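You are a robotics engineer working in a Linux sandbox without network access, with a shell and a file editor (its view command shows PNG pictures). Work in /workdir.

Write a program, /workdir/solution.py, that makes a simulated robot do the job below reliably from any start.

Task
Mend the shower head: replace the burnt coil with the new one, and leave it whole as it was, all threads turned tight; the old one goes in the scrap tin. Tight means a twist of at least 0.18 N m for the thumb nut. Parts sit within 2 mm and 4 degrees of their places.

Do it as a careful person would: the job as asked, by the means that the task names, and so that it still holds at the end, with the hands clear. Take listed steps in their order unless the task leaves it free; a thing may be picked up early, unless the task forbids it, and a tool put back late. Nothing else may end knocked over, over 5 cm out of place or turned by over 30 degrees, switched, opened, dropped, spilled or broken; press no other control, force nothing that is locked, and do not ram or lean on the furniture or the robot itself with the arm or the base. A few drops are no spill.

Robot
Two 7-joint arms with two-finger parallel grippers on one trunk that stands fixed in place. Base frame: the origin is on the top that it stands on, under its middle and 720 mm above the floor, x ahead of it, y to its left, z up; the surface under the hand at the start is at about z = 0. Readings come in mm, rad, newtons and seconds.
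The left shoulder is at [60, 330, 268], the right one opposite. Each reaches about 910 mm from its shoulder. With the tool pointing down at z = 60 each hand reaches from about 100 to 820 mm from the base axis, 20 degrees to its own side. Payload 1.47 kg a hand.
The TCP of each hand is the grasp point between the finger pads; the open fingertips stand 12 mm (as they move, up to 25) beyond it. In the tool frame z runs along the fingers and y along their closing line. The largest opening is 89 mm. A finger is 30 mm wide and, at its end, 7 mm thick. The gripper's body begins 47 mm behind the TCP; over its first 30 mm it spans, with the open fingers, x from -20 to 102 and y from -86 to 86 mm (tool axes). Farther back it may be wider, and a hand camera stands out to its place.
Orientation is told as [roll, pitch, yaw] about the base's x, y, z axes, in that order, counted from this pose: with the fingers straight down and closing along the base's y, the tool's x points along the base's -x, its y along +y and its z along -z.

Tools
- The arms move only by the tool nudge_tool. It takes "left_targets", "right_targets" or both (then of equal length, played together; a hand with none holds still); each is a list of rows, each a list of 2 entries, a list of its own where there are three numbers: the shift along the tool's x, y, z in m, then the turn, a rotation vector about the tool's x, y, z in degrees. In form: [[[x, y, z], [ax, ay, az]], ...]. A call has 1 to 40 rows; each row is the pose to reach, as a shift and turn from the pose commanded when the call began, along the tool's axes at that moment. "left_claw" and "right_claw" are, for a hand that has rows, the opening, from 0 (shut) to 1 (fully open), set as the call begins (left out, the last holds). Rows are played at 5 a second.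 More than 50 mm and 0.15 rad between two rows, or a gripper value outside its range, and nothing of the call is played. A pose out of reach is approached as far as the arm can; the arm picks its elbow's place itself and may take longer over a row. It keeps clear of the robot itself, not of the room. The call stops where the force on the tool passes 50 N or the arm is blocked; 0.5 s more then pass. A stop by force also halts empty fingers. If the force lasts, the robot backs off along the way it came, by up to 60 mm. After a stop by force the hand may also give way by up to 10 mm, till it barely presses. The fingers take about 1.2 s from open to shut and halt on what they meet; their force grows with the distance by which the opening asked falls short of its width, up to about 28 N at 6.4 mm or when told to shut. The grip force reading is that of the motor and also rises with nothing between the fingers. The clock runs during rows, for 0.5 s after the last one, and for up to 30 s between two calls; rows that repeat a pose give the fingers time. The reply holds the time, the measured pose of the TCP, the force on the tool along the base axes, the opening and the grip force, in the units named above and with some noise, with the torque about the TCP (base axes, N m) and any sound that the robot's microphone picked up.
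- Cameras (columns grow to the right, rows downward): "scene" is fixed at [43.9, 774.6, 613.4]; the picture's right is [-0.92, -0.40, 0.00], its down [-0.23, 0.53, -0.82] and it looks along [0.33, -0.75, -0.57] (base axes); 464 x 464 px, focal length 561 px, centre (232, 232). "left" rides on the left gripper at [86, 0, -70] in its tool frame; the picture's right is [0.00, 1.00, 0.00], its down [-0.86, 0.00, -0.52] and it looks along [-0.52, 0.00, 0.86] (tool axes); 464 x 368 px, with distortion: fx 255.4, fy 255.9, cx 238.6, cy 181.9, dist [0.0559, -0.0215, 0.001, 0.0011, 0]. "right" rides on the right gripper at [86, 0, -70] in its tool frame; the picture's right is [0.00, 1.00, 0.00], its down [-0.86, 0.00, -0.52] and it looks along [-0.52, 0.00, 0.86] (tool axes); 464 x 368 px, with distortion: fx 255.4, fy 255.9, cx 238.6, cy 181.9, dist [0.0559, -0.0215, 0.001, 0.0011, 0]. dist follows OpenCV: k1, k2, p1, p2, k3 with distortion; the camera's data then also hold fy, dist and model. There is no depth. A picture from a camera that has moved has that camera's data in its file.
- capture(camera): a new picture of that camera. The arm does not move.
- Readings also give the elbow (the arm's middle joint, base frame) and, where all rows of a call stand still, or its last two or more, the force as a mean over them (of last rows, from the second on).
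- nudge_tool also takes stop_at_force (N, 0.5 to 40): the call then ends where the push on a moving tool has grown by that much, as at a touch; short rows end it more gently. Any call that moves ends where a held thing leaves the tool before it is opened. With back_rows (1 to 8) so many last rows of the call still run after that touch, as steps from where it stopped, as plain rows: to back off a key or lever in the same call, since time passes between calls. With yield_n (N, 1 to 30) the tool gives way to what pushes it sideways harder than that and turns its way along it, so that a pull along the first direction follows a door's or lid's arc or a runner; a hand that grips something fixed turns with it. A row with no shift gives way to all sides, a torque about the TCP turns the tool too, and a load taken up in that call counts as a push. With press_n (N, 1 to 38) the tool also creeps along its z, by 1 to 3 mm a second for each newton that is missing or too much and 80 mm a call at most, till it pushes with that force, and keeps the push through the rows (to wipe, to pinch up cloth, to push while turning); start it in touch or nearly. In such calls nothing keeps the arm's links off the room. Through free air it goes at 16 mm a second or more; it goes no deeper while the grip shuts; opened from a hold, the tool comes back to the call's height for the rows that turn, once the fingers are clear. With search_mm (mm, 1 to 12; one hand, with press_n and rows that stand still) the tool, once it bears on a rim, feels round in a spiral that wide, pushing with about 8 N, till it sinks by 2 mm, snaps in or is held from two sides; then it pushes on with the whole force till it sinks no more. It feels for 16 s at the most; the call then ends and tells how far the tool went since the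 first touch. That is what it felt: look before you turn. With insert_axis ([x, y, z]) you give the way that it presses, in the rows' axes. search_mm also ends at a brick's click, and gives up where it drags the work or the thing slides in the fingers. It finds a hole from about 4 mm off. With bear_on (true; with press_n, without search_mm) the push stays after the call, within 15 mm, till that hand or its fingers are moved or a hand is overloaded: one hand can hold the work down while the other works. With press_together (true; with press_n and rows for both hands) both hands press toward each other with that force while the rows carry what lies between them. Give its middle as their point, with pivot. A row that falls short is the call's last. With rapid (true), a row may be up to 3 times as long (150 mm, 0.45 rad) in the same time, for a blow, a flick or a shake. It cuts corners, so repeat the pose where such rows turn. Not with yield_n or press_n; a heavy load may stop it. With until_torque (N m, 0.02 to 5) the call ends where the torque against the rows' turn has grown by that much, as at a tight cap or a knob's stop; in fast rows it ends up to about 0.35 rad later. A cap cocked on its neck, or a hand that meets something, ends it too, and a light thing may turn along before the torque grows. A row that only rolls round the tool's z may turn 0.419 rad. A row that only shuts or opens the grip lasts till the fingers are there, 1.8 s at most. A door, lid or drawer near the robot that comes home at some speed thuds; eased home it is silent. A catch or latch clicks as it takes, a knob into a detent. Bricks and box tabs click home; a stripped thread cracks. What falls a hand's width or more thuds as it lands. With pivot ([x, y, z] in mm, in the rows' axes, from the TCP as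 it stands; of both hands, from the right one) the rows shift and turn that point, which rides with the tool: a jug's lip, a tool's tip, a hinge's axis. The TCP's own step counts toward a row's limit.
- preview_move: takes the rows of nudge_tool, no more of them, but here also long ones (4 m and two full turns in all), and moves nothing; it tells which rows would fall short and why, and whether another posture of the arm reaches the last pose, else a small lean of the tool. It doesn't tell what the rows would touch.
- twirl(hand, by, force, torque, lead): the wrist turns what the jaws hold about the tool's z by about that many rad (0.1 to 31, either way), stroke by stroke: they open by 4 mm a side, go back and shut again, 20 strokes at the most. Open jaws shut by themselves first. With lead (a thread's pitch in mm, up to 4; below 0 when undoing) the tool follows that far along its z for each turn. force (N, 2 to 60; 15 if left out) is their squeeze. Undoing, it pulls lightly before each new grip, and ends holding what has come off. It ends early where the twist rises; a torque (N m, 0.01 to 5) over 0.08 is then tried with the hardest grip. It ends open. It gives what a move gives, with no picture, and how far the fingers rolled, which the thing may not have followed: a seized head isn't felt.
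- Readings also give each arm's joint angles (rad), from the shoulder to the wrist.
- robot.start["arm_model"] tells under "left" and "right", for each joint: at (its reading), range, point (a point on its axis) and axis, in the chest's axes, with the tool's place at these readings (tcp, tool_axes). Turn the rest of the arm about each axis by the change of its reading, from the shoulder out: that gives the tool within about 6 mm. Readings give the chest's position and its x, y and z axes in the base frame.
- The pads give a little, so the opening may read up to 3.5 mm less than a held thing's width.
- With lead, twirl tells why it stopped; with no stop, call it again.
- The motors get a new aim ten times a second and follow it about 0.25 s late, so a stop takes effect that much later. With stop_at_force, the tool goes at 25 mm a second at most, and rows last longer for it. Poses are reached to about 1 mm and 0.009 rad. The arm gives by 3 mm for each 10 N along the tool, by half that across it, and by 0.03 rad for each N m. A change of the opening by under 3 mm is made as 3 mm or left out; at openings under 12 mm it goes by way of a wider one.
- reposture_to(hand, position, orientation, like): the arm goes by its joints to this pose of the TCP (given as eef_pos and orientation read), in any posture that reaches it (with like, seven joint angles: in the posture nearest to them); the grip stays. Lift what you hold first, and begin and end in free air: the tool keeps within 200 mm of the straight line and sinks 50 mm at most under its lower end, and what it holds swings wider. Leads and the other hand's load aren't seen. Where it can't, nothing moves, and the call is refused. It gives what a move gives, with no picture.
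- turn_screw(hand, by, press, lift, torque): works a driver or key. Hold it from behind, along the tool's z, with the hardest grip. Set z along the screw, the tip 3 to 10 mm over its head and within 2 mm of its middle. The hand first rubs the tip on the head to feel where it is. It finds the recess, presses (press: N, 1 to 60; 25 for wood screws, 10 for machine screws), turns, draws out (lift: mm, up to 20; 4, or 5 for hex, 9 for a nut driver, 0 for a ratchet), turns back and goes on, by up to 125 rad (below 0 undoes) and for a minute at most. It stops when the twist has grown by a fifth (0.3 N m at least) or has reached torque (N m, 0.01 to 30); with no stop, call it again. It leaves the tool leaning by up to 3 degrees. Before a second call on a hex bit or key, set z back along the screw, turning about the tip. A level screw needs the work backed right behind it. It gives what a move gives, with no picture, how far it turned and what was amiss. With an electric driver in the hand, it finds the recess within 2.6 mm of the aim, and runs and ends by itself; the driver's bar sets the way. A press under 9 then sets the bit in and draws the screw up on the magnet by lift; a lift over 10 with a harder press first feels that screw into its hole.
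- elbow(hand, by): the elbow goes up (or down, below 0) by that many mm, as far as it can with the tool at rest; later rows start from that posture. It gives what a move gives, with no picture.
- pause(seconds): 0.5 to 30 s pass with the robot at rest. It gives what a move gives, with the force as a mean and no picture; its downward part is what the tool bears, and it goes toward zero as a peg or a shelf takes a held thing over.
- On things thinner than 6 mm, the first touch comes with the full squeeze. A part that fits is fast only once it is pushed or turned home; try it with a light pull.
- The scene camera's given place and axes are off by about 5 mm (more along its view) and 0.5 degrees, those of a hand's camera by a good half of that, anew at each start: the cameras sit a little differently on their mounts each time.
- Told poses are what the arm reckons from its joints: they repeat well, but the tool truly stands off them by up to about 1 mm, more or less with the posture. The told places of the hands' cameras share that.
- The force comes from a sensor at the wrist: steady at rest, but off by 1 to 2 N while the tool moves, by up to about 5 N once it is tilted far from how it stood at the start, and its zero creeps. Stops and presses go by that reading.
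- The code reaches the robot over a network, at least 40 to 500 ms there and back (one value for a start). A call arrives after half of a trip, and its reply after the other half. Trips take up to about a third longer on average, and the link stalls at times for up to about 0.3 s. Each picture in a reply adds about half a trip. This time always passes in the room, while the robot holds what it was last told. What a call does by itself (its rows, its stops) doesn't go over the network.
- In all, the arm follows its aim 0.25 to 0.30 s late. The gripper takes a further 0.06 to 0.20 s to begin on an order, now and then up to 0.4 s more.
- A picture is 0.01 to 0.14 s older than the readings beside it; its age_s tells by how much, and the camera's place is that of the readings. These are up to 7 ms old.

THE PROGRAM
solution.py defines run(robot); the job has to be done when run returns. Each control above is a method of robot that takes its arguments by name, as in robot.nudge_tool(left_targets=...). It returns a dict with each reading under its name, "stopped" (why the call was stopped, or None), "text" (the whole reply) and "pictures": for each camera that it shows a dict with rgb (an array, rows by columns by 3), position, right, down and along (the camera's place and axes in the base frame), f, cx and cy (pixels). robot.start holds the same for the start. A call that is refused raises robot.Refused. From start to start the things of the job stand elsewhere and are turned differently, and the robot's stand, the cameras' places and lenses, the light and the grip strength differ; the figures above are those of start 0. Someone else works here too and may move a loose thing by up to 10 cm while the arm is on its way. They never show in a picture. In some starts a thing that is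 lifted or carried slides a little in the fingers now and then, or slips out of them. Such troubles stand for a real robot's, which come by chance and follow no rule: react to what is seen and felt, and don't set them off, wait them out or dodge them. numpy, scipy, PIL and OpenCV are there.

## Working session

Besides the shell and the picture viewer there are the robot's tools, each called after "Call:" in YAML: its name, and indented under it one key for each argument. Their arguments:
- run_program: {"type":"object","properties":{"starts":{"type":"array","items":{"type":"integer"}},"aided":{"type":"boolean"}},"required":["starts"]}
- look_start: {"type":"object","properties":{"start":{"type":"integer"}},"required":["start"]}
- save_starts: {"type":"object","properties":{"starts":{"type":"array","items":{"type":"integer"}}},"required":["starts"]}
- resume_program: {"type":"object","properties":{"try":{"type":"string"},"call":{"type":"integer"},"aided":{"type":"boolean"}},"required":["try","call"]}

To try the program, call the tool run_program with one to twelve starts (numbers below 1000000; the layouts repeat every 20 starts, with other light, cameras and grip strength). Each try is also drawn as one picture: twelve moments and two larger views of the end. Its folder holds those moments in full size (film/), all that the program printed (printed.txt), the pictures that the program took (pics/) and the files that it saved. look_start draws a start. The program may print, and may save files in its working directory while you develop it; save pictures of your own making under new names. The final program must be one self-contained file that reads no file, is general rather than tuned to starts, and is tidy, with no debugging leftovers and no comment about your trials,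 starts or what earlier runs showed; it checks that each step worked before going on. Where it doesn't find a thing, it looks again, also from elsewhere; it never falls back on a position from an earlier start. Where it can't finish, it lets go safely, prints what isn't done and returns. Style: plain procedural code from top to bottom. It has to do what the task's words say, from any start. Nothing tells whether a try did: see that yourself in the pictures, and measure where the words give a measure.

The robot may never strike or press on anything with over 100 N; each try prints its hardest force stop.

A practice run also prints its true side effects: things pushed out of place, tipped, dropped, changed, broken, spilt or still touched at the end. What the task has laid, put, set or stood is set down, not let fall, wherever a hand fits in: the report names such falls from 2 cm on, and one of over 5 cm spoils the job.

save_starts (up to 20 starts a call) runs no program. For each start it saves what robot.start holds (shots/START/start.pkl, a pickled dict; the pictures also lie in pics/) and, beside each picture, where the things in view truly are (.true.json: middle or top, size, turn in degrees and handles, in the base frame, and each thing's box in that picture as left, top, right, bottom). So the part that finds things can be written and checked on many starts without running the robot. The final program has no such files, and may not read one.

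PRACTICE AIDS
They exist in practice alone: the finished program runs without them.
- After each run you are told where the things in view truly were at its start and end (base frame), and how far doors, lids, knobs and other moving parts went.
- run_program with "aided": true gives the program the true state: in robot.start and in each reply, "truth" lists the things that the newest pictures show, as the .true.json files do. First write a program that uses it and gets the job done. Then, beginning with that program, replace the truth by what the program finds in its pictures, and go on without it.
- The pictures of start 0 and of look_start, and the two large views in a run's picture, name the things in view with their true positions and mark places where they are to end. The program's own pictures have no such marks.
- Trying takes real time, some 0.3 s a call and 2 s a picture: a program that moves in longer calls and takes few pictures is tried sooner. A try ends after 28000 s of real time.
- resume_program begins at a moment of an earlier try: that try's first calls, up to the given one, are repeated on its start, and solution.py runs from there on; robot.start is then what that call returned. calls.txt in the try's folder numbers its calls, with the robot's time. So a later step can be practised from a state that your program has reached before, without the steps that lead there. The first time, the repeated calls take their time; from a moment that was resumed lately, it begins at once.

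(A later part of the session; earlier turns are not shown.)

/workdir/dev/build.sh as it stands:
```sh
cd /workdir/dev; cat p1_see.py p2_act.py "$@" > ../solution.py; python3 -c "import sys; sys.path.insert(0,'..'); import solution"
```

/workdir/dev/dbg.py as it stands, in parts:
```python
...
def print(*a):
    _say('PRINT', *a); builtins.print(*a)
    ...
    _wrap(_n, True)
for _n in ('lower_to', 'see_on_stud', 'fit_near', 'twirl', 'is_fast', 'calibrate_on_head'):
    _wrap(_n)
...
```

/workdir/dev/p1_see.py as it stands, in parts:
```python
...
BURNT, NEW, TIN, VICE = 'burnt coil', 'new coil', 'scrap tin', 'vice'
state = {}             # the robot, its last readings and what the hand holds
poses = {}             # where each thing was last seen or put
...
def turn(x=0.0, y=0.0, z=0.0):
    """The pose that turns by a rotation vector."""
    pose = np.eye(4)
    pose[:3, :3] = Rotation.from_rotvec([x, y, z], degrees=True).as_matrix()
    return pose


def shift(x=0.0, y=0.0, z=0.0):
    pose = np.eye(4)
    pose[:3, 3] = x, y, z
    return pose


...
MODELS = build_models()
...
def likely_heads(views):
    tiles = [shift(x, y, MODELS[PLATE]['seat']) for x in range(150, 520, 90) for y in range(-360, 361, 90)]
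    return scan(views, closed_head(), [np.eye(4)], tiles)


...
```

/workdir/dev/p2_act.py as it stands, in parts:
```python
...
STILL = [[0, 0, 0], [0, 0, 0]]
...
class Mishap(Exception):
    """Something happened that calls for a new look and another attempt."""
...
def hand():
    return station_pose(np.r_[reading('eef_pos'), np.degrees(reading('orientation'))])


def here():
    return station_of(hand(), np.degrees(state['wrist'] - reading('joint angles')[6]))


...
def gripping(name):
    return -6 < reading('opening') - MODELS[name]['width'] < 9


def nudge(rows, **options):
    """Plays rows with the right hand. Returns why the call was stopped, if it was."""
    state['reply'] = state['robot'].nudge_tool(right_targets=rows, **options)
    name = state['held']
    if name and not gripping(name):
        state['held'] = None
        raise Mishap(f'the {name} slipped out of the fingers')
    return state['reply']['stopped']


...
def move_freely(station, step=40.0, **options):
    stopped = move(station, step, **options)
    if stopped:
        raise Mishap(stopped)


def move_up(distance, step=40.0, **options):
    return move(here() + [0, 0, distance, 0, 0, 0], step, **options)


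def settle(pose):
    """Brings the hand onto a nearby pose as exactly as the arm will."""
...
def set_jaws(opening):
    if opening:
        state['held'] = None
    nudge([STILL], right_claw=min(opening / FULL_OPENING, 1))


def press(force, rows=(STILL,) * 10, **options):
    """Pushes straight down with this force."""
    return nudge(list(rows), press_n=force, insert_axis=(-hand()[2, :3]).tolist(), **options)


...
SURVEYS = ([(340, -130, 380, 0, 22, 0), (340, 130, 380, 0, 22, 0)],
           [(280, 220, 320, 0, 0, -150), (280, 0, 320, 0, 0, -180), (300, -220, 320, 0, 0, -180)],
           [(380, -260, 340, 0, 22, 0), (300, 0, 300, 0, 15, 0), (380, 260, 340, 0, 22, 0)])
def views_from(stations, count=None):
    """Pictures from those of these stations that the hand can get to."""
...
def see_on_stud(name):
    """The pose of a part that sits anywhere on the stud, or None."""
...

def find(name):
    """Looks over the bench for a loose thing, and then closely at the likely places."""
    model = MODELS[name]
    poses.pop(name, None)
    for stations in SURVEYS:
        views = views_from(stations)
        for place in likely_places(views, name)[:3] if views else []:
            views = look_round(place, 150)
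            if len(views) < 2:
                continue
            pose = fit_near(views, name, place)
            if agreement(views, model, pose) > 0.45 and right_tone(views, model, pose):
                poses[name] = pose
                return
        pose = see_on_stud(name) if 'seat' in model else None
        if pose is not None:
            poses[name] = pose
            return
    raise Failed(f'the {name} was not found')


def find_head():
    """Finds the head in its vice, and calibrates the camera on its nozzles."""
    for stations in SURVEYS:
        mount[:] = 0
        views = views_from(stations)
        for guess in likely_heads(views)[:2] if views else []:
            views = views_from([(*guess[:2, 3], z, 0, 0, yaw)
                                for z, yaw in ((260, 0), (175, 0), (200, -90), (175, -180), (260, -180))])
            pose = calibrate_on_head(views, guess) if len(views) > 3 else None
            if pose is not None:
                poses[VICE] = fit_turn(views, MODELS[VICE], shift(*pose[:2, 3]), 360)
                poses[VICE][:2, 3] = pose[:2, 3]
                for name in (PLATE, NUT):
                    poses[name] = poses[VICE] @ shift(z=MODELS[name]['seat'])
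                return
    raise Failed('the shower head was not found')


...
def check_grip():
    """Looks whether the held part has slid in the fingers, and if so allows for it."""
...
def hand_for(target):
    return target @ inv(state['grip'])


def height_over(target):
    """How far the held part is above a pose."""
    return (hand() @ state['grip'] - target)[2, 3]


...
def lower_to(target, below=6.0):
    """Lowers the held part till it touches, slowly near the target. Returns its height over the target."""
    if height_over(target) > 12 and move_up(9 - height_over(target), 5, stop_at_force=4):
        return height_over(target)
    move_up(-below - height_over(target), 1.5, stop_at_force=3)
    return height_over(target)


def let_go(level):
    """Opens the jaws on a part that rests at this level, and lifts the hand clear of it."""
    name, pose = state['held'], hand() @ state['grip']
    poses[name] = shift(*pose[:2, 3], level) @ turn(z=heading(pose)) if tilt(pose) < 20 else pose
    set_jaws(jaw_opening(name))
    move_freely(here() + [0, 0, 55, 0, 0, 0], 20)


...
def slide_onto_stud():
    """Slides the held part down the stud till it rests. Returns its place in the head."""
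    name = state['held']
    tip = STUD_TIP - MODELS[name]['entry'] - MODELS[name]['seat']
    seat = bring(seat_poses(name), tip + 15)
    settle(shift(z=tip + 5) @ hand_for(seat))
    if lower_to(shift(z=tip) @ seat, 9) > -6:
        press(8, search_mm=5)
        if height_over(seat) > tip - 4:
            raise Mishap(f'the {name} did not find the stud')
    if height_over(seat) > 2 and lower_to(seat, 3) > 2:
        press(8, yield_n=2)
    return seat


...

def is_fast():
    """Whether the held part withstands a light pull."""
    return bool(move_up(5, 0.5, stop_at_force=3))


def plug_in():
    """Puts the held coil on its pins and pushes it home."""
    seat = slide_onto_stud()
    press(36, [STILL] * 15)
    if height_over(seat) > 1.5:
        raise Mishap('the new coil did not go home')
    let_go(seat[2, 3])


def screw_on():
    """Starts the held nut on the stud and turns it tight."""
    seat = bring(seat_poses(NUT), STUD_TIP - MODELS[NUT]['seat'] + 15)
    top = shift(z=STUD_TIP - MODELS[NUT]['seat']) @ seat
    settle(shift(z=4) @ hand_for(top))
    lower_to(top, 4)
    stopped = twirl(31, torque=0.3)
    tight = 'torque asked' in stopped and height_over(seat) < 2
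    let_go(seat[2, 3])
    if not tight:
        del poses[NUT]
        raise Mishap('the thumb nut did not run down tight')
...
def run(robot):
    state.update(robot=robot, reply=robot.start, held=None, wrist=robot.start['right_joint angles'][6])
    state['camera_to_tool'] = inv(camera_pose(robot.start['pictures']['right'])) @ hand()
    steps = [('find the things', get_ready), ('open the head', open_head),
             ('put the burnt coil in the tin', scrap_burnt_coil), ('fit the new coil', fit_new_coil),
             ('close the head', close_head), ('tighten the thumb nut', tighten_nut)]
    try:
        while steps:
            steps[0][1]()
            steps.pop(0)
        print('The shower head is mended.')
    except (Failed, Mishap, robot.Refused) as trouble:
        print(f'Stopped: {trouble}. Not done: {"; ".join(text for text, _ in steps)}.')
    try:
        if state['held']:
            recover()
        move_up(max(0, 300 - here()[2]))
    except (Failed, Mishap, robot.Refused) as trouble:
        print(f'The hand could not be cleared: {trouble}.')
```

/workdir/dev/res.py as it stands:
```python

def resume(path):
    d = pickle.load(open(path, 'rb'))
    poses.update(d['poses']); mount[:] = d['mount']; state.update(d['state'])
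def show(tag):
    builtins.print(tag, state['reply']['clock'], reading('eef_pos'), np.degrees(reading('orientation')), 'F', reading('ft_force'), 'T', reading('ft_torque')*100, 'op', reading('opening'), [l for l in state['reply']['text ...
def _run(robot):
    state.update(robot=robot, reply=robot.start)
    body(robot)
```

Call:
resume_program:
  try: "014_start0"
  call: 268
  aided: true

```text
start 0: the program ran to its end; ended at 606 s after 13 calls; force stops 0; side effects: shower coil is still touched; picture: runs/015_start0/film.png
truly, at the start (base frame, mm): spray plate middle [225.0, -110.0, 103.0], turned -90.0 degrees; new coil middle [195.0, 52.0, 27.0], turned -32.0 degrees; thumb nut middle [225.0, -110.0, 137.0], turned -90.0 degrees; scrap tin top [230.0, 295.0, 13.0], turned -90.0 degrees; shower head leaflet middle [563.0, 109.0, 133.0], turned -89.0 degrees; shower repair board middle [285.0, 60.0, 5.0], turned -90.0 degrees; shower head body middle [249.0, -140.0, 74.0], turned -90.0 degrees; scrap tin middle [230.0, 295.0, 23.0], turned -90.0 degrees
truly, at the end (base frame, mm): heating chamber middle [355.0, -238.0, 35.0], turned -76.0 degrees; spray plate middle [351.0, 141.0, 35.0], turned -75.0 degrees; new coil middle [225.0, -110.0, 87.0], turned 90.0 degrees; thumb nut middle [294.0, 50.0, 17.0], turned -94.0 degrees; burnt coil middle [229.0, 295.0, 31.0], turned -71.0 degrees; scrap tin top [230.0, 295.0, 13.0], turned -90.0 degrees; shower head body middle [249.0, -140.0, 74.0], turned -90.0 degrees; shower repair board middle [285.0, 60.0, 5.0], turned -90.0 degrees; shower head leaflet middle [563.0, 109.0, 133.0], turned -89.0 degrees; scrap tin middle [230.0, 295.0, 23.0], turned -90.0 degrees
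start 580.5 [ 224.7 -109.6  109.8] [-0.3  0.4  0.1] F [ 0.3 -0.1  0.7] T [-2.  5.  3.] op 34.4 [] stopped in row 7 (right hand): the force on the tool changed by as much as was asked; the commanded pose now lies on the row's line, as far along as the tool got
press 12 583.6 [ 224.6 -109.7  109.6] [-0.1  0.1  0.1] F [ 0.4 -0.8 11.5] T [-1.  5.  3.] op 34.4 [] None
pause 585.6 [ 224.6 -109.7  109.6] [-0.1  0.1  0.1] F [ 0.4 -1.  11.6] T [2. 6. 2.] op 34.4 [] None
press 24 588.6 [ 224.4 -110.3  107. ] [ 0.1 -0.2  0.2] F [ 1.4 -0.7 23. ] T [-8.  5.  2.] op 34.4 ['heard: snap'] None
pause 590.6 [ 224.3 -110.3  107. ] [ 0.1 -0.2  0.2] F [ 1.2 -0.8 22.9] T [-8.  2.  3.] op 34.4 [] None
press 36 593.6 [ 224.4 -110.   101. ] [ 0.1 -0.1  0.3] F [-0.4 -0.4 34.4] T [ 6. -5. -8.] op 34.4 [] None
pause 595.5 [ 224.5 -110.   101. ] [ 0.  -0.1  0.2] F [-0.2  0.  34.1] T [ 1. -1. -9.] op 34.4 [] None
still 596.7 [ 224.5 -110.   100.9] [ 0.  -0.1  0.3] F [-0.1  0.2 34.2] T [-1. -1. -9.] op 34.4 [] None
ease 598.4 [ 224.4 -110.1  101. ] [ 0.1 -0.1  0.2] F [8.3 8.8 6. ] T [ 17. -18.  -9.] op 34.4 [] None
ease 599.9 [ 224.3 -110.2  101. ] [ 0.  -0.1  0.2] F [11.2  9.   0.6] T [ 18. -20.  -4.] op 34.4 [] None
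ease 601.6 [ 224.1 -110.3  101. ] [ 0.  -0.1  0.2] F [10.7  8.7  0.7] T [ 20. -19.  -4.] op 34.4 [] None
pull 603.3 [ 224.1 -110.3  101. ] [0.  0.  0.2] F [0.6 0.4 0.3] T [-3.  6.  1.] op 34.4 [] stopped in row 4 (right hand): the force on the tool changed by as much as was asked; the commanded pose now lies on the row's line, as far along as the tool got
still 604.9 [ 224.1 -110.3  101. ] [0.  0.  0.2] F [0.2 0.5 0.3] T [-5.  4.  2.] op 34.4 [] None
END clock 604.9 calls 13
```

```bash
cd /workdir/dev; cat > e1.py <<'E'
def body(robot):
    resume('/workdir/runs/014_start0/state_255.pkl')
    seat = poses[VICE] @ shift(z=69) @ turn(z=-90.4)
    for spin in (25, 12, 8, 5, 3, 0, -3, -5, -8):
        settle(shift(z=9) @ hand_for(seat @ turn(z=spin)))
        h = lower_to(seat, 3)
        press(5, yield_n=2); h2 = height_over(seat); press(1, [STILL]*5, yield_n=1)
        show(f'spin {spin} h {h:.2f} {h2:.2f}')
        move_up(6, 2)
    tip = 69
    move_up(80, 8)
    for off in ((1,0),(0,1.5),(-2,0),(0,-3),(3,3)):
        settle(shift(*off, tip+5) @ hand_for(seat))
        h = lower_to(shift(z=tip) @ seat, 9)
        show(f'off {off} h {h:.2f}')
        if h > -6:
            press(8, search_mm=5); show(f'  search {height_over(seat)-tip:.2f}'); builtins.print([l for l in state['reply']['text'].split('\n') if not l.startswith(('left', 'right_', 'chest', 'clock'))])
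            press(1, [STILL]*5, yield_n=1); show('  ease')
        move_up(tip + 8 - height_over(seat), 5)
        check_grip()
E
bash build.sh dbg.py res.py e1.py
```

```text
(no output)
```

Call:
resume_program:
  try: "014_start0"
  call: 267
  aided: true

```text
start 0: the program ran to its end; ended at 778 s after 91 calls; force stops 0; side effects: shower coil is still touched; picture: runs/016_start0/film.png
truly, at the start (base frame, mm): spray plate middle [225.0, -110.0, 103.0], turned -90.0 degrees; new coil middle [195.0, 52.0, 27.0], turned -32.0 degrees; thumb nut middle [225.0, -110.0, 137.0], turned -90.0 degrees; scrap tin top [230.0, 295.0, 13.0], turned -90.0 degrees; shower head leaflet middle [563.0, 109.0, 133.0], turned -89.0 degrees; shower repair board middle [285.0, 60.0, 5.0], turned -90.0 degrees; shower head body middle [249.0, -140.0, 74.0], turned -90.0 degrees; scrap tin middle [230.0, 295.0, 23.0], turned -90.0 degrees
truly, at the end (base frame, mm): heating chamber middle [355.0, -238.0, 35.0], turned -76.0 degrees; spray plate middle [351.0, 142.0, 35.0], turned -75.0 degrees; new coil middle [225.0, -109.0, 164.0], turned 90.0 degrees; thumb nut middle [294.0, 50.0, 17.0], turned -94.0 degrees; burnt coil middle [229.0, 296.0, 31.0], turned -71.0 degrees; scrap tin top [230.0, 295.0, 13.0], turned -90.0 degrees; shower head body middle [249.0, -139.0, 74.0], turned -90.0 degrees; shower repair board middle [285.0, 60.0, 5.0], turned -90.0 degrees; yellow t-shirt middle [285.0, -482.0, 38.0], its own corners (two of the hem, then the upper outer ends) [[287.0, -555.0, 1.0], [277.0, -494.0, 1.0], [371.0, -427.0, 1.0], [205.0, -536.0, 1.0]], the middle of its top edge [287.0, -402.0, 12.0], 18% lying open; shower head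 leaflet middle [563.0, 109.0, 133.0], turned -89.0 degrees; scrap tin middle [230.0, 295.0, 23.0], turned -90.0 degrees
right hand): the force on the tool changed by as much as was asked; the commanded pose now lies on the row's line, as far along as the tool got
  search -67.72 728.6 [ 224.6 -109.2  109.6] [-0.6  0.2  0. ] F [0.2 0.  2. ] T [-4.  6.  3.] op 34.4 [] stopped in row 10 (right hand): it sank and bears again, or is held from two sides; the commanded pose is now the measured one
["right joints allow a turn about the tool's z of: [6.283, -0.175]", 'the right tool went since the first touch: [2.5, 0.6, -67.7]', 'stopped in row 10 (right hand): it sank and bears again, or is held from two sides; the commanded pose is now the measured one']
  ease 730.6 [ 224.5 -109.3  109.7] [-0.5  0.2  0. ] F [0.4 0.2 0.3] T [0. 6. 2.] op 34.4 [] None
off (0, -3) h -0.12 742.8 [ 223.6 -112.6  177.2] [-0.1  0.4  0. ] F [0.  0.3 0.9] T [-4.  7.  2.] op 34.4 [] stopped in row 6 (right hand): the force on the tool changed by as much as was asked; the commanded pose now lies on the row's line, as far along as the tool got
  search -67.82 751.7 [ 224.2 -109.2  109.5] [-0.1  0.2  0.1] F [0.4 0.  1.5] T [-1.  9.  2.] op 34.4 [] stopped in row 10 (right hand): it sank and bears again, or is held from two sides; the commanded pose is now the measured one
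["right joints allow a turn about the tool's z of: [6.283, -0.175]", 'the right tool went since the first touch: [0.6, 3.3, -67.7]', 'stopped in row 10 (right hand): it sank and bears again, or is held from two sides; the commanded pose is now the measured one']
  ease 753.7 [ 224.3 -109.2  109.4] [-0.1  0.2  0.1] F [ 0.3 -0.2  1.7] T [-1.  6.  2.] op 34.4 [] None
off (3, 3) h -0.12 762.0 [ 227.  -106.7  177.2] [-0.1  0.2  0.1] F [0.1 0.1 0.9] T [-4.  6.  2.] op 34.4 [] stopped in row 5 (right hand): the force on the tool changed by as much as was asked; the commanded pose now lies on the row's line, as far along as the tool got
  search -67.72 771.3 [ 224.5 -108.9  109.6] [-0.4  0.  -0.1] F [0.1 0.1 1.5] T [-3.  5.  2.] op 34.4 [] stopped in row 10 (right hand): it sank and bears again, or is held from two sides; the commanded pose is now the measured one
["right joints allow a turn about the tool's z of: [6.283, -0.175]", 'the right tool went since the first touch: [-2.8, -2.4, -67.7]', 'stopped in row 10 (right hand): it sank and bears again, or is held from two sides; the commanded pose is now the measured one']
  ease 773.3 [ 224.2 -109.1  109.7] [-0.4  0.  -0.1] F [0.2 0.3 0.1] T [-1.  4.  1.] op 34.4 [] None
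END clock 777.5 calls 91
```

```bash
cd /workdir; grep -E "^(spin|off|  search|  ease)" runs/016_start0/printed.txt | cut -c1-130; grep inhand runs/016_start0/log.txt | cut -c1-200
```

```text
spin 25 h 8.17 6.17 589.8 [ 225.5 -109.2  114.5] [-1.3  0.9 11.5] F [0.5 0.3 0.6] T [-5.  5.  3.] op 34.4 [] None
spin 12 h 8.47 6.28 603.1 [ 225.4 -108.9  114.6] [-1.3  0.3 11.1] F [0.4 0.3 0.5] T [-5.  3.  3.] op 34.4 [] None
spin 8 h 6.18 6.18 614.0 [ 224.1 -110.4  114.5] [0.1 0.2 7.9] F [0.9 0.3 0.3] T [0. 9. 2.] op 34.4 [] None
spin 5 h 5.38 5.38 624.1 [ 224.  -109.8  113.7] [-0.2 -0.4  4.8] F [0.1 0.3 0.5] T [-4.  7.  1.] op 34.4 [] None
spin 3 h 1.38 1.29 634.4 [ 224.3 -110.1  109.8] [-0.4  0.   3.3] F [0.7 0.8 0.5] T [-1.  4.  2.] op 34.4 [] None
spin 0 h 1.28 1.08 644.9 [ 224.  -109.5  109.6] [ 0.1  0.1 -0.4] F [1.  0.1 0.6] T [-2.  6.  2.] op 34.4 [] None
spin -3 h 1.18 0.98 655.5 [ 224.3 -109.5  109.5] [ 0.1  0.1 -3.2] F [1.  0.  0.6] T [-2.  6.  2.] op 34.4 [] None
spin -5 h 5.38 5.38 665.6 [ 224.2 -110.2  114.2] [-0.3 -0.1 -5. ] F [ 0.1  0.2 -0.2] T [-1.  1.  3.] op 34.4 [] None
spin -8 h 6.38 6.28 675.5 [ 224.3 -110.   115.3] [-0.6  0.4 -8.1] F [0.3 0.2 0. ] T [-2.  4.  2.] op 34.4 [] None
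off (1, 0) h -8.12 688.2 [ 224.7 -109.7  169.2] [0.  0.3 0. ] F [0.2 0.2 0. ] T [-4.  2.  3.] op 34.4 [] None
off (0, 1.5) h -0.92 695.7 [ 224.6 -108.8  176.4] [ 0.   0.2 -0.5] F [ 0.1 -0.1  0.1] T [-3.  2.  3.] op 34.4 [] stopped in row 6 
  search -67.52 706.8 [ 225.4 -109.7  109.8] [ 0.1  0.7 -0.2] F [-1.  -0.3  2. ] T [2. 8. 2.] op 34.4 [] stopped in row 10 (right 
  ease 708.7 [ 225.3 -109.8  109.8] [ 0.1  0.6 -0.2] F [-0.1  0.2  0.3] T [-1.  5.  2.] op 34.4 [] None
off (-2, 0) h 0.18 720.7 [ 222.  -110.1  177.5] [-0.4  0.5 -0.2] F [0.3 0.1 1. ] T [-1. 10.  3.] op 34.4 [] stopped in row 6 (righ
  search -67.72 728.6 [ 224.6 -109.2  109.6] [-0.6  0.2  0. ] F [0.2 0.  2. ] T [-4.  6.  3.] op 34.4 [] stopped in row 10 (right 
  ease 730.6 [ 224.5 -109.3  109.7] [-0.5  0.2  0. ] F [0.4 0.2 0.3] T [0. 6. 2.] op 34.4 [] None
off (0, -3) h -0.12 742.8 [ 223.6 -112.6  177.2] [-0.1  0.4  0. ] F [0.  0.3 0.9] T [-4.  7.  2.] op 34.4 [] stopped in row 6 (rig
  search -67.82 751.7 [ 224.2 -109.2  109.5] [-0.1  0.2  0.1] F [0.4 0.  1.5] T [-1.  9.  2.] op 34.4 [] stopped in row 10 (right 
  ease 753.7 [ 224.3 -109.2  109.4] [-0.1  0.2  0.1] F [ 0.3 -0.2  1.7] T [-1.  6.  2.] op 34.4 [] None
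off (3, 3) h -0.12 762.0 [ 227.  -106.7  177.2] [-0.1  0.2  0.1] F [0.1 0.1 0.9] T [-4.  6.  2.] op 34.4 [] stopped in row 5 (righ
  search -67.72 771.3 [ 224.5 -108.9  109.6] [-0.4  0.  -0.1] F [0.1 0.1 1.5] T [-3.  5.  2.] op 34.4 [] stopped in row 10 (right 
  ease 773.3 [ 224.2 -109.1  109.7] [-0.4  0.  -0.1] F [0.2 0.3 0.1] T [-1.  4.  1.] op 34.4 [] None
 60  690.1 inhand new coil mid [-1.   0.6 21. ] d [-0.2 -0.   0.4] rot [-0.  -0.4 -0.4] score 0.63 op 34.4 est [ 225.3 -109.7  163.8] ([225.0, -110.0, 164.0], 91.0, 1)
 67  712.9 inhand new coil mid [-1.   0.6 21. ] d [-0.2 -0.   0.3] rot [-0.  -0.  -0.4] score 0.64 op 34.4 est [ 226.  -109.7  164.3] ([226.0, -110.0, 164.0], 90.0, 0)
 76  734.9 inhand new coil mid [-1.   0.6 21. ] d [-0.3 -0.   0.4] rot [-0.  -0.1 -0.5] score 0.65 op 34.4 est [ 225.8 -109.2  163.5] ([225.0, -110.0, 164.0], 91.0, 1)
 85  757.9 inhand new coil mid [-1.   0.6 21. ] d [-0.2 -0.   0.3] rot [-0.   0.  -0.5] score 0.64 op 34.4 est [ 225.2 -109.   164. ] ([225.0, -109.0, 164.0], 91.0, 0)
 91  777.5 inhand new coil mid [-1.   0.6 21. ] d [-0.2 -0.   0.2] rot [-0.   0.2 -0.7] score 0.64 op 34.4 est [ 225.4 -108.9  163.8] ([225.0, -109.0, 164.0], 90.0, 1)
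```

```bash
cd /workdir/dev; python3 - <<'E'
s=open('p2_act.py').read()
def sub(a,b):
    global s
    assert s.count(a)==1,(s.count(a),a)
    s=s.replace(a,b)
sub('''    name = state['held']
    if name and not gripping(name):''','''    state['snapped'] |= 'heard: snap' in state['reply']['text']
    name = state['held']
    if name and not gripping(name):''')
sub('''def press(force, rows=(STILL,) * 10, **options):
    """Pushes straight down with this force."""
    return nudge(list(rows), press_n=force, insert_axis=(-hand()[2, :3]).tolist(), **options)
''','''def press(force, **options):
    """Pushes straight down with this force, and eases off again."""
    down = (-hand()[2, :3]).tolist()
    nudge([STILL] * 10, press_n=force, insert_axis=down, **(options or dict(yield_n=2)))
    nudge([STILL] * 8, press_n=1, insert_axis=down, yield_n=1)
''')
sub('''    if height_over(seat) > 2 and lower_to(seat, 3) > 2:
        press(8, yield_n=2)
    return seat
''','''    if height_over(seat) > 2 and lower_to(seat, 3) > 2:
        press(6)
    return seat
''')
sub('''def is_fast():
    """Whether the held part withstands a light pull."""
    return bool(move_up(5, 0.5, stop_at_force=3))


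def plug_in():
    """Puts the held coil on its pins and pushes it home."""
    seat = slide_onto_stud()
    press(36, [STILL] * 15)
    if height_over(seat) > 1.5:
        raise Mishap('the new coil did not go home')
    let_go(seat[2, 3])
''','''def plug_in():
    """Puts the held coil on its pins, turning it till they enter, and pushes it home."""
    state['snapped'] = False
    seat = slide_onto_stud()
    for spin in (5, -5, 10, -10, 15, -15):
        if height_over(seat) > 3.5:
            settle(shift(z=9) @ hand_for(seat @ turn(z=spin)))
            lower_to(seat, 3)
    if height_over(seat) > 3.5:
        raise Mishap('the new coil did not find its pins')
    press(22)
    let_go(seat[2, 3])
    if not state['snapped']:      # the fingertips can push harder than the pads can hold
        set_jaws(18)
        move_up(seat[2, 3] + 36 + 25 - 3 - here()[2], 3, stop_at_force=4)
        press(38)
        move_freely(here() + [0, 0, 50, 0, 0, 0], 20)
    if not state['snapped']:
        raise Mishap('the new coil did not snap home')
''')
sub("held=None, wrist","held=None, snapped=False, wrist")
# reuse of the first survey
sub('''    for stations in SURVEYS:
        views = views_from(stations)
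        for place in''','''    for stations in ([None] if overview else []) + list(SURVEYS):
        views = views_from(stations) if stations else overview
        for place in''')
sub('def find(name):','def find(name, overview=()):')
sub('''        pose = see_on_stud(name) if 'seat' in model else None''','''        pose = see_on_stud(name) if stations and 'seat' in model else None''')
sub('''    """Finds the head in its vice, and calibrates the camera on its nozzles."""''','''    """Finds the head in its vice and calibrates the camera on its nozzles. Returns views of the bench."""''')
sub('''        views = views_from(stations)
        for guess in likely_heads(views)[:2] if views else []:''','''        overview = views_from(stations)
        for guess in likely_heads(overview)[:2] if overview else []:''')
sub('''                    poses[name] = poses[VICE] @ shift(z=MODELS[name]['seat'])
                return
''','''                    poses[name] = poses[VICE] @ shift(z=MODELS[name]['seat'])
                return overview
''')
sub('''    find_head()
    find(TIN)
    find(NEW)
''','''    overview = find_head()
    find(TIN, overview)
    find(NEW, overview)
''')
open('p2_act.py','w').write(s)
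s=open('dbg.py').read()
s=s.replace("'twirl', 'is_fast',","'twirl',")
open('dbg.py','w').write(s)
E
bash build.sh dbg.py
```

```text
(no output)
```

Call:
run_program:
  starts: [0,2,4,12]
  aided: true

```text
start 0: the program ran to its end; ended at 824 s after 286 calls; force stops 0; side effects: none; picture: runs/017_start0/film.png
truly, at the start (base frame, mm): spray plate middle [225.0, -110.0, 103.0], turned -90.0 degrees; new coil middle [195.0, 52.0, 27.0], turned -32.0 degrees; thumb nut middle [225.0, -110.0, 137.0], turned -90.0 degrees; scrap tin top [230.0, 295.0, 13.0], turned -90.0 degrees; shower head leaflet middle [563.0, 109.0, 133.0], turned -89.0 degrees; shower repair board middle [285.0, 60.0, 5.0], turned -90.0 degrees; shower head body middle [249.0, -140.0, 74.0], turned -90.0 degrees; scrap tin middle [230.0, 295.0, 23.0], turned -90.0 degrees
truly, at the end (base frame, mm): spray plate middle [223.0, -110.0, 103.0], turned -90.0 degrees; thumb nut middle [225.0, -110.0, 137.0], turned -89.0 degrees; burnt coil middle [229.0, 295.0, 31.0], turned -70.0 degrees; scrap tin top [230.0, 295.0, 13.0], turned -90.0 degrees; shower head body middle [249.0, -140.0, 74.0], turned -90.0 degrees; shower repair board middle [285.0, 60.0, 5.0], turned -90.0 degrees; scrap tin middle [230.0, 295.0, 23.0], turned -90.0 degrees
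The shower head is mended.
END clock 823.3 calls 286

start 2: the program ran to its end; ended at 638 s after 602 calls; force stops 0; side effects: none; picture: runs/017_start2/film.png
truly, at the start (base frame, mm): spray plate middle [225.0, -160.0, 103.0], turned -90.0 degrees; new coil middle [114.0, 33.0, 17.0], turned -71.0 degrees; thumb nut middle [225.0, -160.0, 137.0], turned -90.0 degrees; scrap tin top [230.0, 245.0, 13.0], turned -90.0 degrees; shower head leaflet middle [545.0, -32.0, 133.0], turned -92.0 degrees; shower repair board middle [285.0, 10.0, 5.0], turned -90.0 degrees; shower head body middle [249.0, -190.0, 74.0], turned -90.0 degrees; scrap tin middle [230.0, 245.0, 23.0], turned -90.0 degrees; yellow t-shirt middle [285.0, -532.0, 38.0], its own corners (two of the hem, then the upper outer ends) [[287.0, -605.0, 1.0], [277.0, -544.0, 1.0], [371.0, -477.0, 1.0], [205.0, -586.0, 1.0]], the middle of its top edge [287.0, -452.0, 12.0], 18% lying open
truly, at the end (base frame, mm): spray plate middle [225.0, -160.0, 103.0], turned -90.0 degrees; new coil middle [338.0, 77.0, 26.0], turned 101.0 degrees; scrap tin top [230.0, 245.0, 13.0], turned -90.0 degrees; shower repair board middle [285.0, 10.0, 5.0], turned -90.0 degrees; shower head leaflet middle [545.0, -32.0, 133.0], turned -92.0 degrees; scrap tin middle [230.0, 245.0, 23.0], turned -90.0 degrees; shower head body middle [249.0, -190.0, 74.0], turned -90.0 degrees
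trying again: the new coil still lies on its side
trying again: the new coil still lies on its side
trying again: the new coil still lies on its side
trying again: the new coil still lies on its side
trying again: the new coil still lies on its side
trying again: the new coil still lies on its side
trying again: the new coil still lies on its side
Stopped: the new coil could not be put in its place. Not done: find the things; open the head; put the burnt coil in the tin; fit the new coil; close the head; tighten the thumb nut.
END clock 638.4 calls 602

start 4: the program ran to its end; ended at 382 s after 162 calls; force stops 0; side effects: none; picture: runs/017_start4/film.png
truly, at the start (base frame, mm): spray plate middle [275.0, -160.0, 103.0], turned -90.0 degrees; new coil middle [190.0, -23.0, 24.0], turned 31.0 degrees; thumb nut middle [275.0, -160.0, 137.0], turned -90.0 degrees; scrap tin top [280.0, 245.0, 13.0], turned -90.0 degrees; shower head leaflet middle [608.0, 18.0, 133.0], turned -88.0 degrees; shower head body middle [299.0, -190.0, 74.0], turned -90.0 degrees; yellow t-shirt middle [335.0, -532.0, 38.0], its own corners (two of the hem, then the upper outer ends) [[337.0, -605.0, 1.0], [327.0, -544.0, 1.0], [421.0, -477.0, 1.0], [255.0, -586.0, 1.0]], the middle of its top edge [337.0, -452.0, 12.0], 18% lying open; shower repair board middle [335.0, 10.0, 5.0], turned -90.0 degrees; scrap tin middle [280.0, 245.0, 23.0], turned -90.0 degrees
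truly, at the end (base frame, mm): heating chamber middle [415.0, 252.0, 35.0], turned -75.0 degrees; spray plate middle [387.0, 67.0, 35.0], turned -76.0 degrees; new coil middle [189.0, -23.0, 24.0], turned 30.0 degrees; thumb nut middle [283.0, -1.0, 17.0], turned -95.0 degrees; burnt coil middle [281.0, 245.0, 31.0], turned -90.0 degrees; scrap tin top [280.0, 245.0, 13.0], turned -90.0 degrees; shower head body middle [299.0, -190.0, 74.0], turned -90.0 degrees; shower repair board middle [335.0, 10.0, 5.0], turned -90.0 degrees; scrap tin middle [280.0, 245.0, 23.0], turned -90.0 degrees
trying again: the arm fell short
Stopped: the hand cannot get at the new coil. Not done: fit the new coil; close the head; tighten the thumb nut.
END clock 381.6 calls 162

start 12: the program ran to its end; ended at 675 s after 281 calls; force stops 0; side effects: none; picture: runs/017_start12/film.png
truly, at the start (base frame, mm): spray plate middle [225.0, -110.0, 103.0], turned -90.0 degrees; new coil middle [176.0, 126.0, 27.0], turned 66.0 degrees; thumb nut middle [225.0, -110.0, 137.0], turned -90.0 degrees; scrap tin top [210.0, 273.0, 13.0], turned 136.0 degrees; shower head body middle [249.0, -140.0, 74.0], turned -90.0 degrees; shower head leaflet middle [551.0, 90.0, 133.0], turned -94.0 degrees; shower repair board middle [285.0, 60.0, 5.0], turned -90.0 degrees; scrap tin middle [210.0, 273.0, 23.0], turned 136.0 degrees
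truly, at the end (base frame, mm): spray plate middle [224.0, -109.0, 103.0], turned -90.0 degrees; thumb nut middle [225.0, -110.0, 137.0], turned -86.0 degrees; burnt coil middle [209.0, 273.0, 31.0], turned -68.0 degrees; scrap tin top [210.0, 273.0, 13.0], turned 136.0 degrees; shower head body middle [249.0, -140.0, 74.0], turned -90.0 degrees; shower repair board middle [285.0, 60.0, 5.0], turned -90.0 degrees; shower head leaflet middle [551.0, 90.0, 133.0], turned -94.0 degrees
Stopped: the thumb nut is not seen at its place in the head. Not done: tighten the thumb nut.
END clock 675.0 calls 281
```

View /workdir/runs/017_start0/film.png

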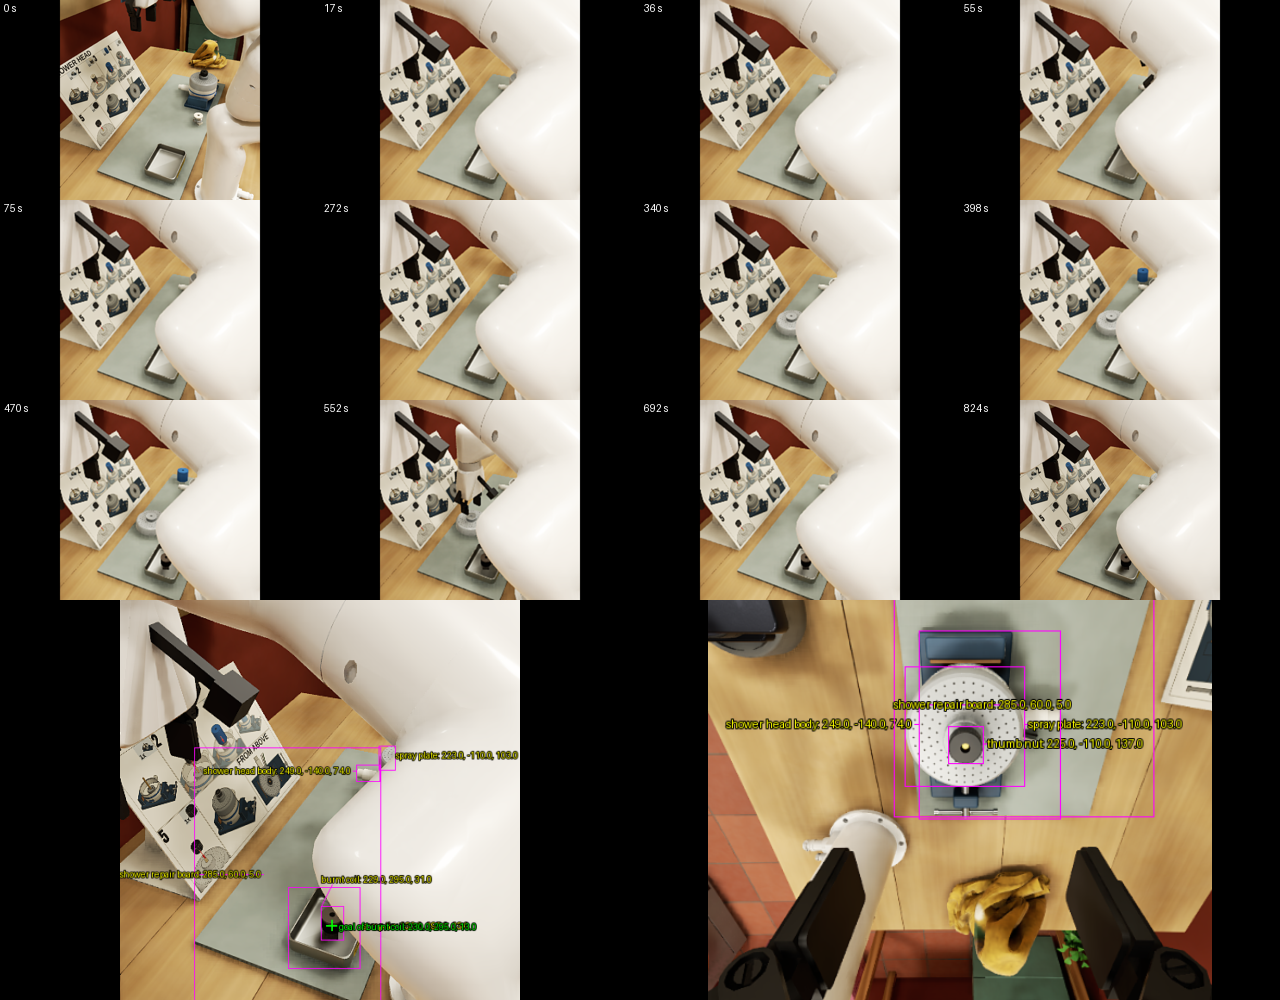

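```bash
cd /workdir; awk '$1>=205' runs/017_start0/log.txt | grep -v follow | cut -c1-230; echo; tail -22 runs/017_start12/log.txt | cut -c1-260
```

```text
208  521.6     . nudge {'stop_at_force': 3} [224.8, -109.0, 140.5] F [0.8, -0.7, -0.5] op 54.0 stopped in row 7 (right hand): the force on the tool changed by as much as was asked; the  
208  523.9    lower_to <[ 224.9 -109.5   89. ] h0.0 t0.0> 9 = -2.03
209  523.9    . nudge {'press_n': 8, 'search_mm': 5} [224.6, -111.0, 112.5] F [1.3, 0.4, 0.9] op 54.0 stopped in row 10 (right hand): it sank and bears again, or is held from two sides; the co ['the right tool went since the first
210  532.0    . nudge {'press_n': 1, 'yield_n': 1} [224.5, -110.9, 112.5] F [0.9, 0.4, 0.6] op 54.0  
210  534.7   slide_onto_stud = <[ 224.9 -109.5   59. ] h0.0 t0.0>
218  544.1 see_on_stud heating chamber = <[ 224.6 -110.    59. ] h1.6 t0.0>
218  544.1 > handle spray plate refit
218  544.1  > grasp spray plate
229  561.1   inhand spray plate mid [-0.1  0.5 38.1] d [ 0.1  0.  -0.3] rot [-0.1 -0.   0.1] score 0.57 op 40.0 est [350.1 142.1  34.8] ([350.0, 142.0, 35.0], -75.0, 0)
230  563.6  > refit
230  563.6   > slide_onto_stud
230  563.6    > bring [4] 41.10
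235  569.8     inhand spray plate mid [-0.   0.5 37.8] d [ 0.  0. -0.] rot [-0.1  0.   0.1] score 0.54 op 40.0 est [ 224.7 -108.9  144.7] ([225.0, -109.0, 145.0], -90.0, 0)
236  571.8    bring = <[ 224.9 -109.5   77.9] h0.0 t0.0>
240  578.4    lower_to <[ 224.9 -109.5  104. ] h0.0 t0.0> 9 = -8.73
242  579.8     . nudge {'stop_at_force': 3} [223.9, -110.2, 141.2] F [0.6, 0.3, 0.5] op 40.0 stopped in row 8 (right hand): the force on the tool changed by as much as was asked; the  
242  582.3    lower_to <[ 224.9 -109.5   77.9] h0.0 t0.0> 3 = -0.33
242  582.3   slide_onto_stud = <[ 224.9 -109.5   77.9] h0.0 t0.0>
250  591.8 see_on_stud spray plate = <[ 223.9 -109.8   77.9] h-0.1 t0.0>
250  591.8 > handle thumb nut screw_on
250  591.8  > grasp thumb nut
264  612.5   inhand thumb nut mid [ 0.2  0.4 20.7] d [-0.5  0.   0.2] rot [-0.   3.4  0.1] score 0.67 op 29.2 est [295.3  50.5  16.5] ([294.0, 51.0, 17.0], -92.0, 0)
265  615.0  > screw_on
265  615.0   > bring [3] 24.00
269  619.1    inhand thumb nut mid [-0.3  0.4 20.9] d [-0.2 -0.   0.2] rot [ 0.  -0.3  0.1] score 0.76 op 29.2 est [ 225.6 -109.2  159.5] ([225.0, -109.0, 160.0], -77.0, 0)
271  622.3   bring = <[ 224.9 -109.5  129. ] h15.1 t0.0>
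274  625.0    . nudge {'stop_at_force': 3} [225.6, -110.0, 164.7] F [0.4, 0.3, 0.3] op 29.2 stopped in row 6 (right hand): the force on the tool changed by as much as was asked; the  
274  627.2   lower_to <[ 224.9 -109.5  138. ] h15.1 t0.0> 4 = -1.67
275  627.2    . twirl {'by': 31, 'torque': 0.3} [225.3, -109.8, 161.5] F [0.3, 0.5, 0.1] op 44.4  
276  692.0    . twirl {'by': 31, 'torque': 0.3} [224.0, -109.4, 157.8] F [0.3, 0.1, 0.8] op 44.4  
277  760.6    . twirl {'by': 31, 'torque': 0.3} [224.9, -110.0, 156.6] F [0.4, 0.4, 0.4] op 44.4 the twist at the wrist rose to the torque asked for 
277  811.7   twirl 31 = the twist at the wrist rose to the torque asked for
285  820.9 see_on_stud thumb nut = <[ 224.6 -109.4  129.5] h-0.2 t0.0>
285  820.9 PRINT The shower head is mended.

239  480.4    lower_to <[ 225.  -109.9   77.9] h0.1 t0.0> 3 = -0.13
239  480.4   slide_onto_stud = <[ 225.  -109.9   77.9] h0.1 t0.0>
247  486.8 see_on_stud spray plate = <[ 224.3 -109.3   78.1] h-0.2 t0.0>
247  486.8 > handle thumb nut screw_on
247  486.8  > grasp thumb nut
251  491.3   follow thumb nut <[233.9  49.4   9. ] h-0.1 t0.0> agr 0.76 d [-0.4  0.2 -0. ] ([234.0, 49.0, 17.0], -90.0, 0)
253  494.1   follow thumb nut <[233.8  49.3   9. ] h-0.1 t0.0> agr 0.66 d [-0.  -0.1 -0. ] ([234.0, 49.0, 17.0], -90.0, 0)
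255  496.6   follow thumb nut <[233.8  49.3   9. ] h-0.1 t0.0> agr 0.53 d [-0. -0. -0.] ([234.0, 49.0, 17.0], -90.0, 0)
261  501.8   follow thumb nut <[234.4  49.6   9. ] h-0.1 t0.0> agr 0.52 d [ 0.6  0.3 -0. ] ([234.0, 49.0, 17.0], -90.0, 0)
261  501.8   inhand thumb nut mid [-1.4  0.2 20.3] d [-0.3  0.   0.2] rot [0.  3.2 0. ] score 0.70 op 28.9 est [234.7  49.5  16.5] ([234.0, 49.0, 17.0], -90.0, 0)
262  503.5  > screw_on
262  503.5   > bring [3] 24.00
266  506.4    inhand thumb nut mid [-1.7  0.2 20.4] d [-0.4 -0.   0.4] rot [ 0.  -0.3  0.1] score 0.78 op 28.9 est [ 225.3 -110.3  158.9] ([224.0, -110.0, 160.0], -75.0, 0)
267  507.6   bring = <[ 225.  -109.9  129. ] h15.3 t0.0>
269  508.7    . nudge {'stop_at_force': 3} [224.4, -110.0, 164.1] F [-0.2, 0.4, 0.2] op 28.9 stopped in row 6 (right hand): the force on the tool changed by as much as was asked; the  
269  510.5   lower_to <[ 225.  -109.9  138. ] h15.3 t0.0> 4 = -1.88
270  510.5    . twirl {'by': 31, 'torque': 0.3} [224.9, -110.0, 161.9] F [-0.7, 0.0, -0.3] op 44.5  
271  577.3    . twirl {'by': 31, 'torque': 0.3} [224.8, -109.8, 158.2] F [-0.6, -0.1, -0.2] op 44.5  
272  642.1    . twirl {'by': 31, 'torque': 0.3} [224.8, -110.1, 157.3] F [-0.9, -0.1, 0.0] op 44.5 the twist at the wrist rose to the torque asked for 
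272  666.8   twirl 31 = the twist at the wrist rose to the torque asked for
280  673.5 see_on_stud thumb nut = None
280  673.5 PRINT Stopped: the thumb nut is not seen at its place in the head. Not done: tighten the thumb nut.
```

```bash
cd /workdir; sed -n 1,32p runs/017_start2/log.txt | cut -c1-230; echo; tail -32 runs/017_start4/log.txt | cut -c1-260
```

```text
  1    3.8 > find_head
 22   22.1  calibrate_on_head [5] <[ 221.2 -157.5   77.9] h0.0 t0.0> = <[ 224.3 -160.8   77.9] h0.0 t0.0>
 22   22.1 find_head = [2]
 22   22.1 > find scrap tin [2]
 28   35.0  fit_near [2] scrap tin [231.4 244.2  18.5] = <[229.1 243.7   9. ] h89.7 t0.0>
 28   35.0 > find new coil [2]
 34   44.1  fit_near [2] new coil [114.8  34.4  21.6] = <[131.2  37.5  17.5] h-45.7 t89.3>
 34   44.1 > handle new coil park
 34   44.1  > grasp new coil
 37   47.3   follow new coil <[131.3  37.5  17.5] h-44.8 t89.3> agr 0.70 d [ 0.1 -0.  -0. ] ([114.0, 33.0, 17.0], -71.0, 90)
 39   50.0   follow new coil <[131.1  37.5  17. ] h-44.4 t89.2> agr 0.67 d [-0.1  0.  -0.4] ([114.0, 33.0, 17.0], -71.0, 90)
 41   52.8   follow new coil <[131.2  37.4  17.2] h-44.6 t89.2> agr 0.63 d [ 0.  -0.1  0.2] ([114.0, 33.0, 17.0], -71.0, 90)
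 44   55.5   follow new coil <[131.1  36.9  17.8] h-45.5 t89.3> agr 0.61 d [-0.1 -0.5  0.6] ([114.0, 33.0, 18.0], -71.0, 90)
 44   55.5   inhand new coil mid [ 8.3 -0.1 11.4] d [ 0.  0. -0.] rot [ 0. -0.  0.] score 0.65 op 33.5 est [114.   31.3  18.1] ([114.0, 33.0, 18.0], -71.0, 90)
 45   57.1  > stand_up
 45   57.1   > bring [28] 30
 49   63.5    inhand new coil mid [ 8.3 -0.1 11.4] d [-0.1 -0.   0.1] rot [ 0.1 -0.1  0.6] score 0.58 op 33.5 est [336.6  76.4  56.2] ([337.0, 77.0, 56.0], 101.0, 90)
 50   64.7   bring = <[318.6  73.4  25.9] h126.3 t89.2>
 52   66.4    . nudge {'stop_at_force': 3} [344.4, 78.6, 38.0] F [0.2, 0.2, 0.3] op 33.5 stopped in row 8 (right hand): the force on the tool changed by as much as was asked; the  
 52   68.7   lower_to <[318.6  73.4  25.9] h126.3 t89.2> = 0.39
 54   71.4  > grasp new coil
 57   72.4   follow new coil <[318.2  73.7  26.1] h126.6 t89.0> agr 0.60 d [-0.4 -0.  -0.2] ([336.0, 78.0, 26.0], 101.0, 90)
 59   75.2   follow new coil <[318.3  73.7  25.9] h126.8 t88.9> agr 0.57 d [ 0.1 -0.  -0.2] ([336.0, 78.0, 26.0], 101.0, 90)
 61   78.0   follow new coil <[318.2  73.7  26.2] h126.2 t89.1> agr 0.55 d [-0.1  0.   0.3] ([336.0, 78.0, 26.0], 101.0, 90)
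 63   80.3   follow new coil <[318.5  74.2  26. ] h124.8 t89.1> agr 0.53 d [ 0.2  0.5 -0.2] ([336.0, 78.0, 26.0], 100.0, 90)
 63   80.3   inhand new coil mid [ 8.7 -0.1 11.8] d [-0. -0.  0.] rot [ 0. -0.  0.] score 0.57 op 33.5 est [336.3  77.   26.3] ([336.0, 78.0, 26.0], 100.0, 90)
 64   82.0  > stand_up
 64   82.0   > bring [28] 30
 67   83.0    inhand new coil mid [ 8.7 -0.1 11.8] d [ 0. -0. -0.] rot [0.  0.1 0. ] score 0.57 op 33.5 est [335.9  76.8  55.8] ([336.0, 78.0, 56.0], 101.0, 90)
 67   83.0   bring = <[318.6  73.4  25.9] h126.0 t89.2>
 69   85.0    . nudge {'stop_at_force': 3} [344.0, 79.0, 38.2] F [0.0, 0.0, 0.3] op 33.5 stopped in row 9 (right hand): the force on the tool changed by as much as was asked; the  
 69   87.5   lower_to <[318.6  73.4  25.9] h126.0 t89.2> = 0.23

124  348.0  > take_off_stud burnt coil
125  348.0   . nudge {} [274.1, -160.8, 124.6] F [-0.4, -0.2, -0.7] op 34.4  ['heard: pop']
126  353.4  > scrap
126  353.4   > bring [15] 50 [1]
131  358.6    inhand burnt coil mid [-0.8  0.1 21.9] d [-0.1 -0.   0. ] rot [ 0.  -0.   0.1] score 0.60 op 34.4 est [281.  245.   80.1] ([280.0, 245.0, 80.0], -90.0, 0)
134  361.8   bring = <[279.6 244.5  13. ] h89.7 t0.0>
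135  361.8   follow scrap tin <[279.6 244.4   9. ] h90.3 t0.0> agr 0.75 d [-0.  -0.1  0. ] ([280.0, 245.0, 23.0], -90.0, 0)
137  364.5    . nudge {'stop_at_force': 3} [280.5, 245.1, 53.0] F [-0.1, 0.0, 0.7] op 34.4 stopped in row 8 (right hand): the force on the tool changed by as much as was asked; the  
137  366.7   lower_to <[279.6 244.5  13. ] h89.7 t0.0> = 1.08
139  369.3 > handle new coil plug_in
139  369.3  > grasp new coil
140  369.3   preview right hand would fall short: row 7, 8 (row 7: joint 7 at its end (1 is at the shoulder); short by 3.0 mm and 0.401 rad; another posture of the arm rea
144  374.0   . nudge {} [153.6, -22.8, 138.1] F [-0.3, 0.5, -0.3] op 53.2  ['right hand out of reach, approached as far as the arm can: row 1 (row 1: joint 1, 2 at its end (1 is at the shoulder); short by 15.0 mm and 0.0 rad)']
145  374.8   . nudge {} [154.6, -22.8, 136.3] F [0.2, 0.5, 0.0] op 53.2  ['right hand out of reach, approached as far as the arm can: row 1 (row 1: joint 1, 2 at its end (1 is at the shoulder); short by 11.0 mm and 0.0 rad)']
145  375.7  PRINT trying again: the arm fell short
145  375.7  > recover
147  377.9  > grasp new coil
148  377.9   preview right hand would fall short: row 6, 7 (row 6: joint 1, 2 at its end (1 is at the shoulder); short by 17.0 mm and 0.0 rad; another posture of the arm r
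149  377.9   preview right hand would fall short: row 3, 4 (row 3: joint 1, 2 at its end (1 is at the shoulder); short by 17.0 mm and 0.0 rad; another posture of the arm r
150  377.9   preview right hand would fall short: row 5, 6 (row 5: joint 1, 2 at its end (1 is at the shoulder); short by 6.0 mm and 0.14 rad; another posture of the arm r
151  377.9   preview right hand would fall short: row 7, 8 (row 7: joint 1, 2 at its end (1 is at the shoulder); short by 17.0 mm and 0.0 rad; another posture of the arm r
152  377.9   preview right hand would fall short: row 5, 6 (row 5: joint 1, 2 at its end (1 is at the shoulder); short by 6.0 mm and 0.209 rad; another posture of the arm 
153  377.9   preview right hand would fall short: row 3, 4 (row 3: joint 1, 2 at its end (1 is at the shoulder); short by 17.0 mm and 0.0 rad; another posture of the arm r
154  377.9   preview right hand would fall short: row 6, 7, 8 (row 6: joint 1, 7 at its end (1 is at the shoulder); short by 1.0 mm and 1.187 rad; another posture of the a
155  377.9   preview right hand would fall short: row 4, 5 (row 4: joint 1, 2 at its end (1 is at the shoulder); short by 6.0 mm and 0.175 rad; another posture of the arm 
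156  377.9   preview right hand would fall short: row 3, 4 (row 3: joint 1, 2 at its end (1 is at the shoulder); short by 17.0 mm and 0.0 rad; another posture of the arm r
157  377.9   preview right hand would fall short: row 3, 6, 7, 8 (row 3: the arm would meet the robot's body; short by 1.0 mm and 0.628 rad; another posture of the arm rea
158  377.9   preview right hand would fall short: row 4, 5 (row 4: joint 1, 2 at its end (1 is at the shoulder); short by 6.0 mm and 0.122 rad; another posture of the arm 
159  377.9   preview right hand would fall short: row 3, 4 (row 3: joint 1, 2 at its end (1 is at the shoulder); short by 10.0 mm and 0.14 rad; another posture of the arm 
160  377.9   preview right hand would fall short: row 3, 4 (row 3: joint 1, 2 at its end (1 is at the shoulder); short by 8.0 mm and 0.175 rad; another posture of the arm 
161  377.9   preview right hand would fall short: row 3, 4 (row 3: joint 1, 2 at its end (1 is at the shoulder); short by 9.0 mm and 0.157 rad; another posture of the arm 
161  377.9 PRINT Stopped: the hand cannot get at the new coil. Not done: fit the new coil; close the head; tighten the thumb nut.
```

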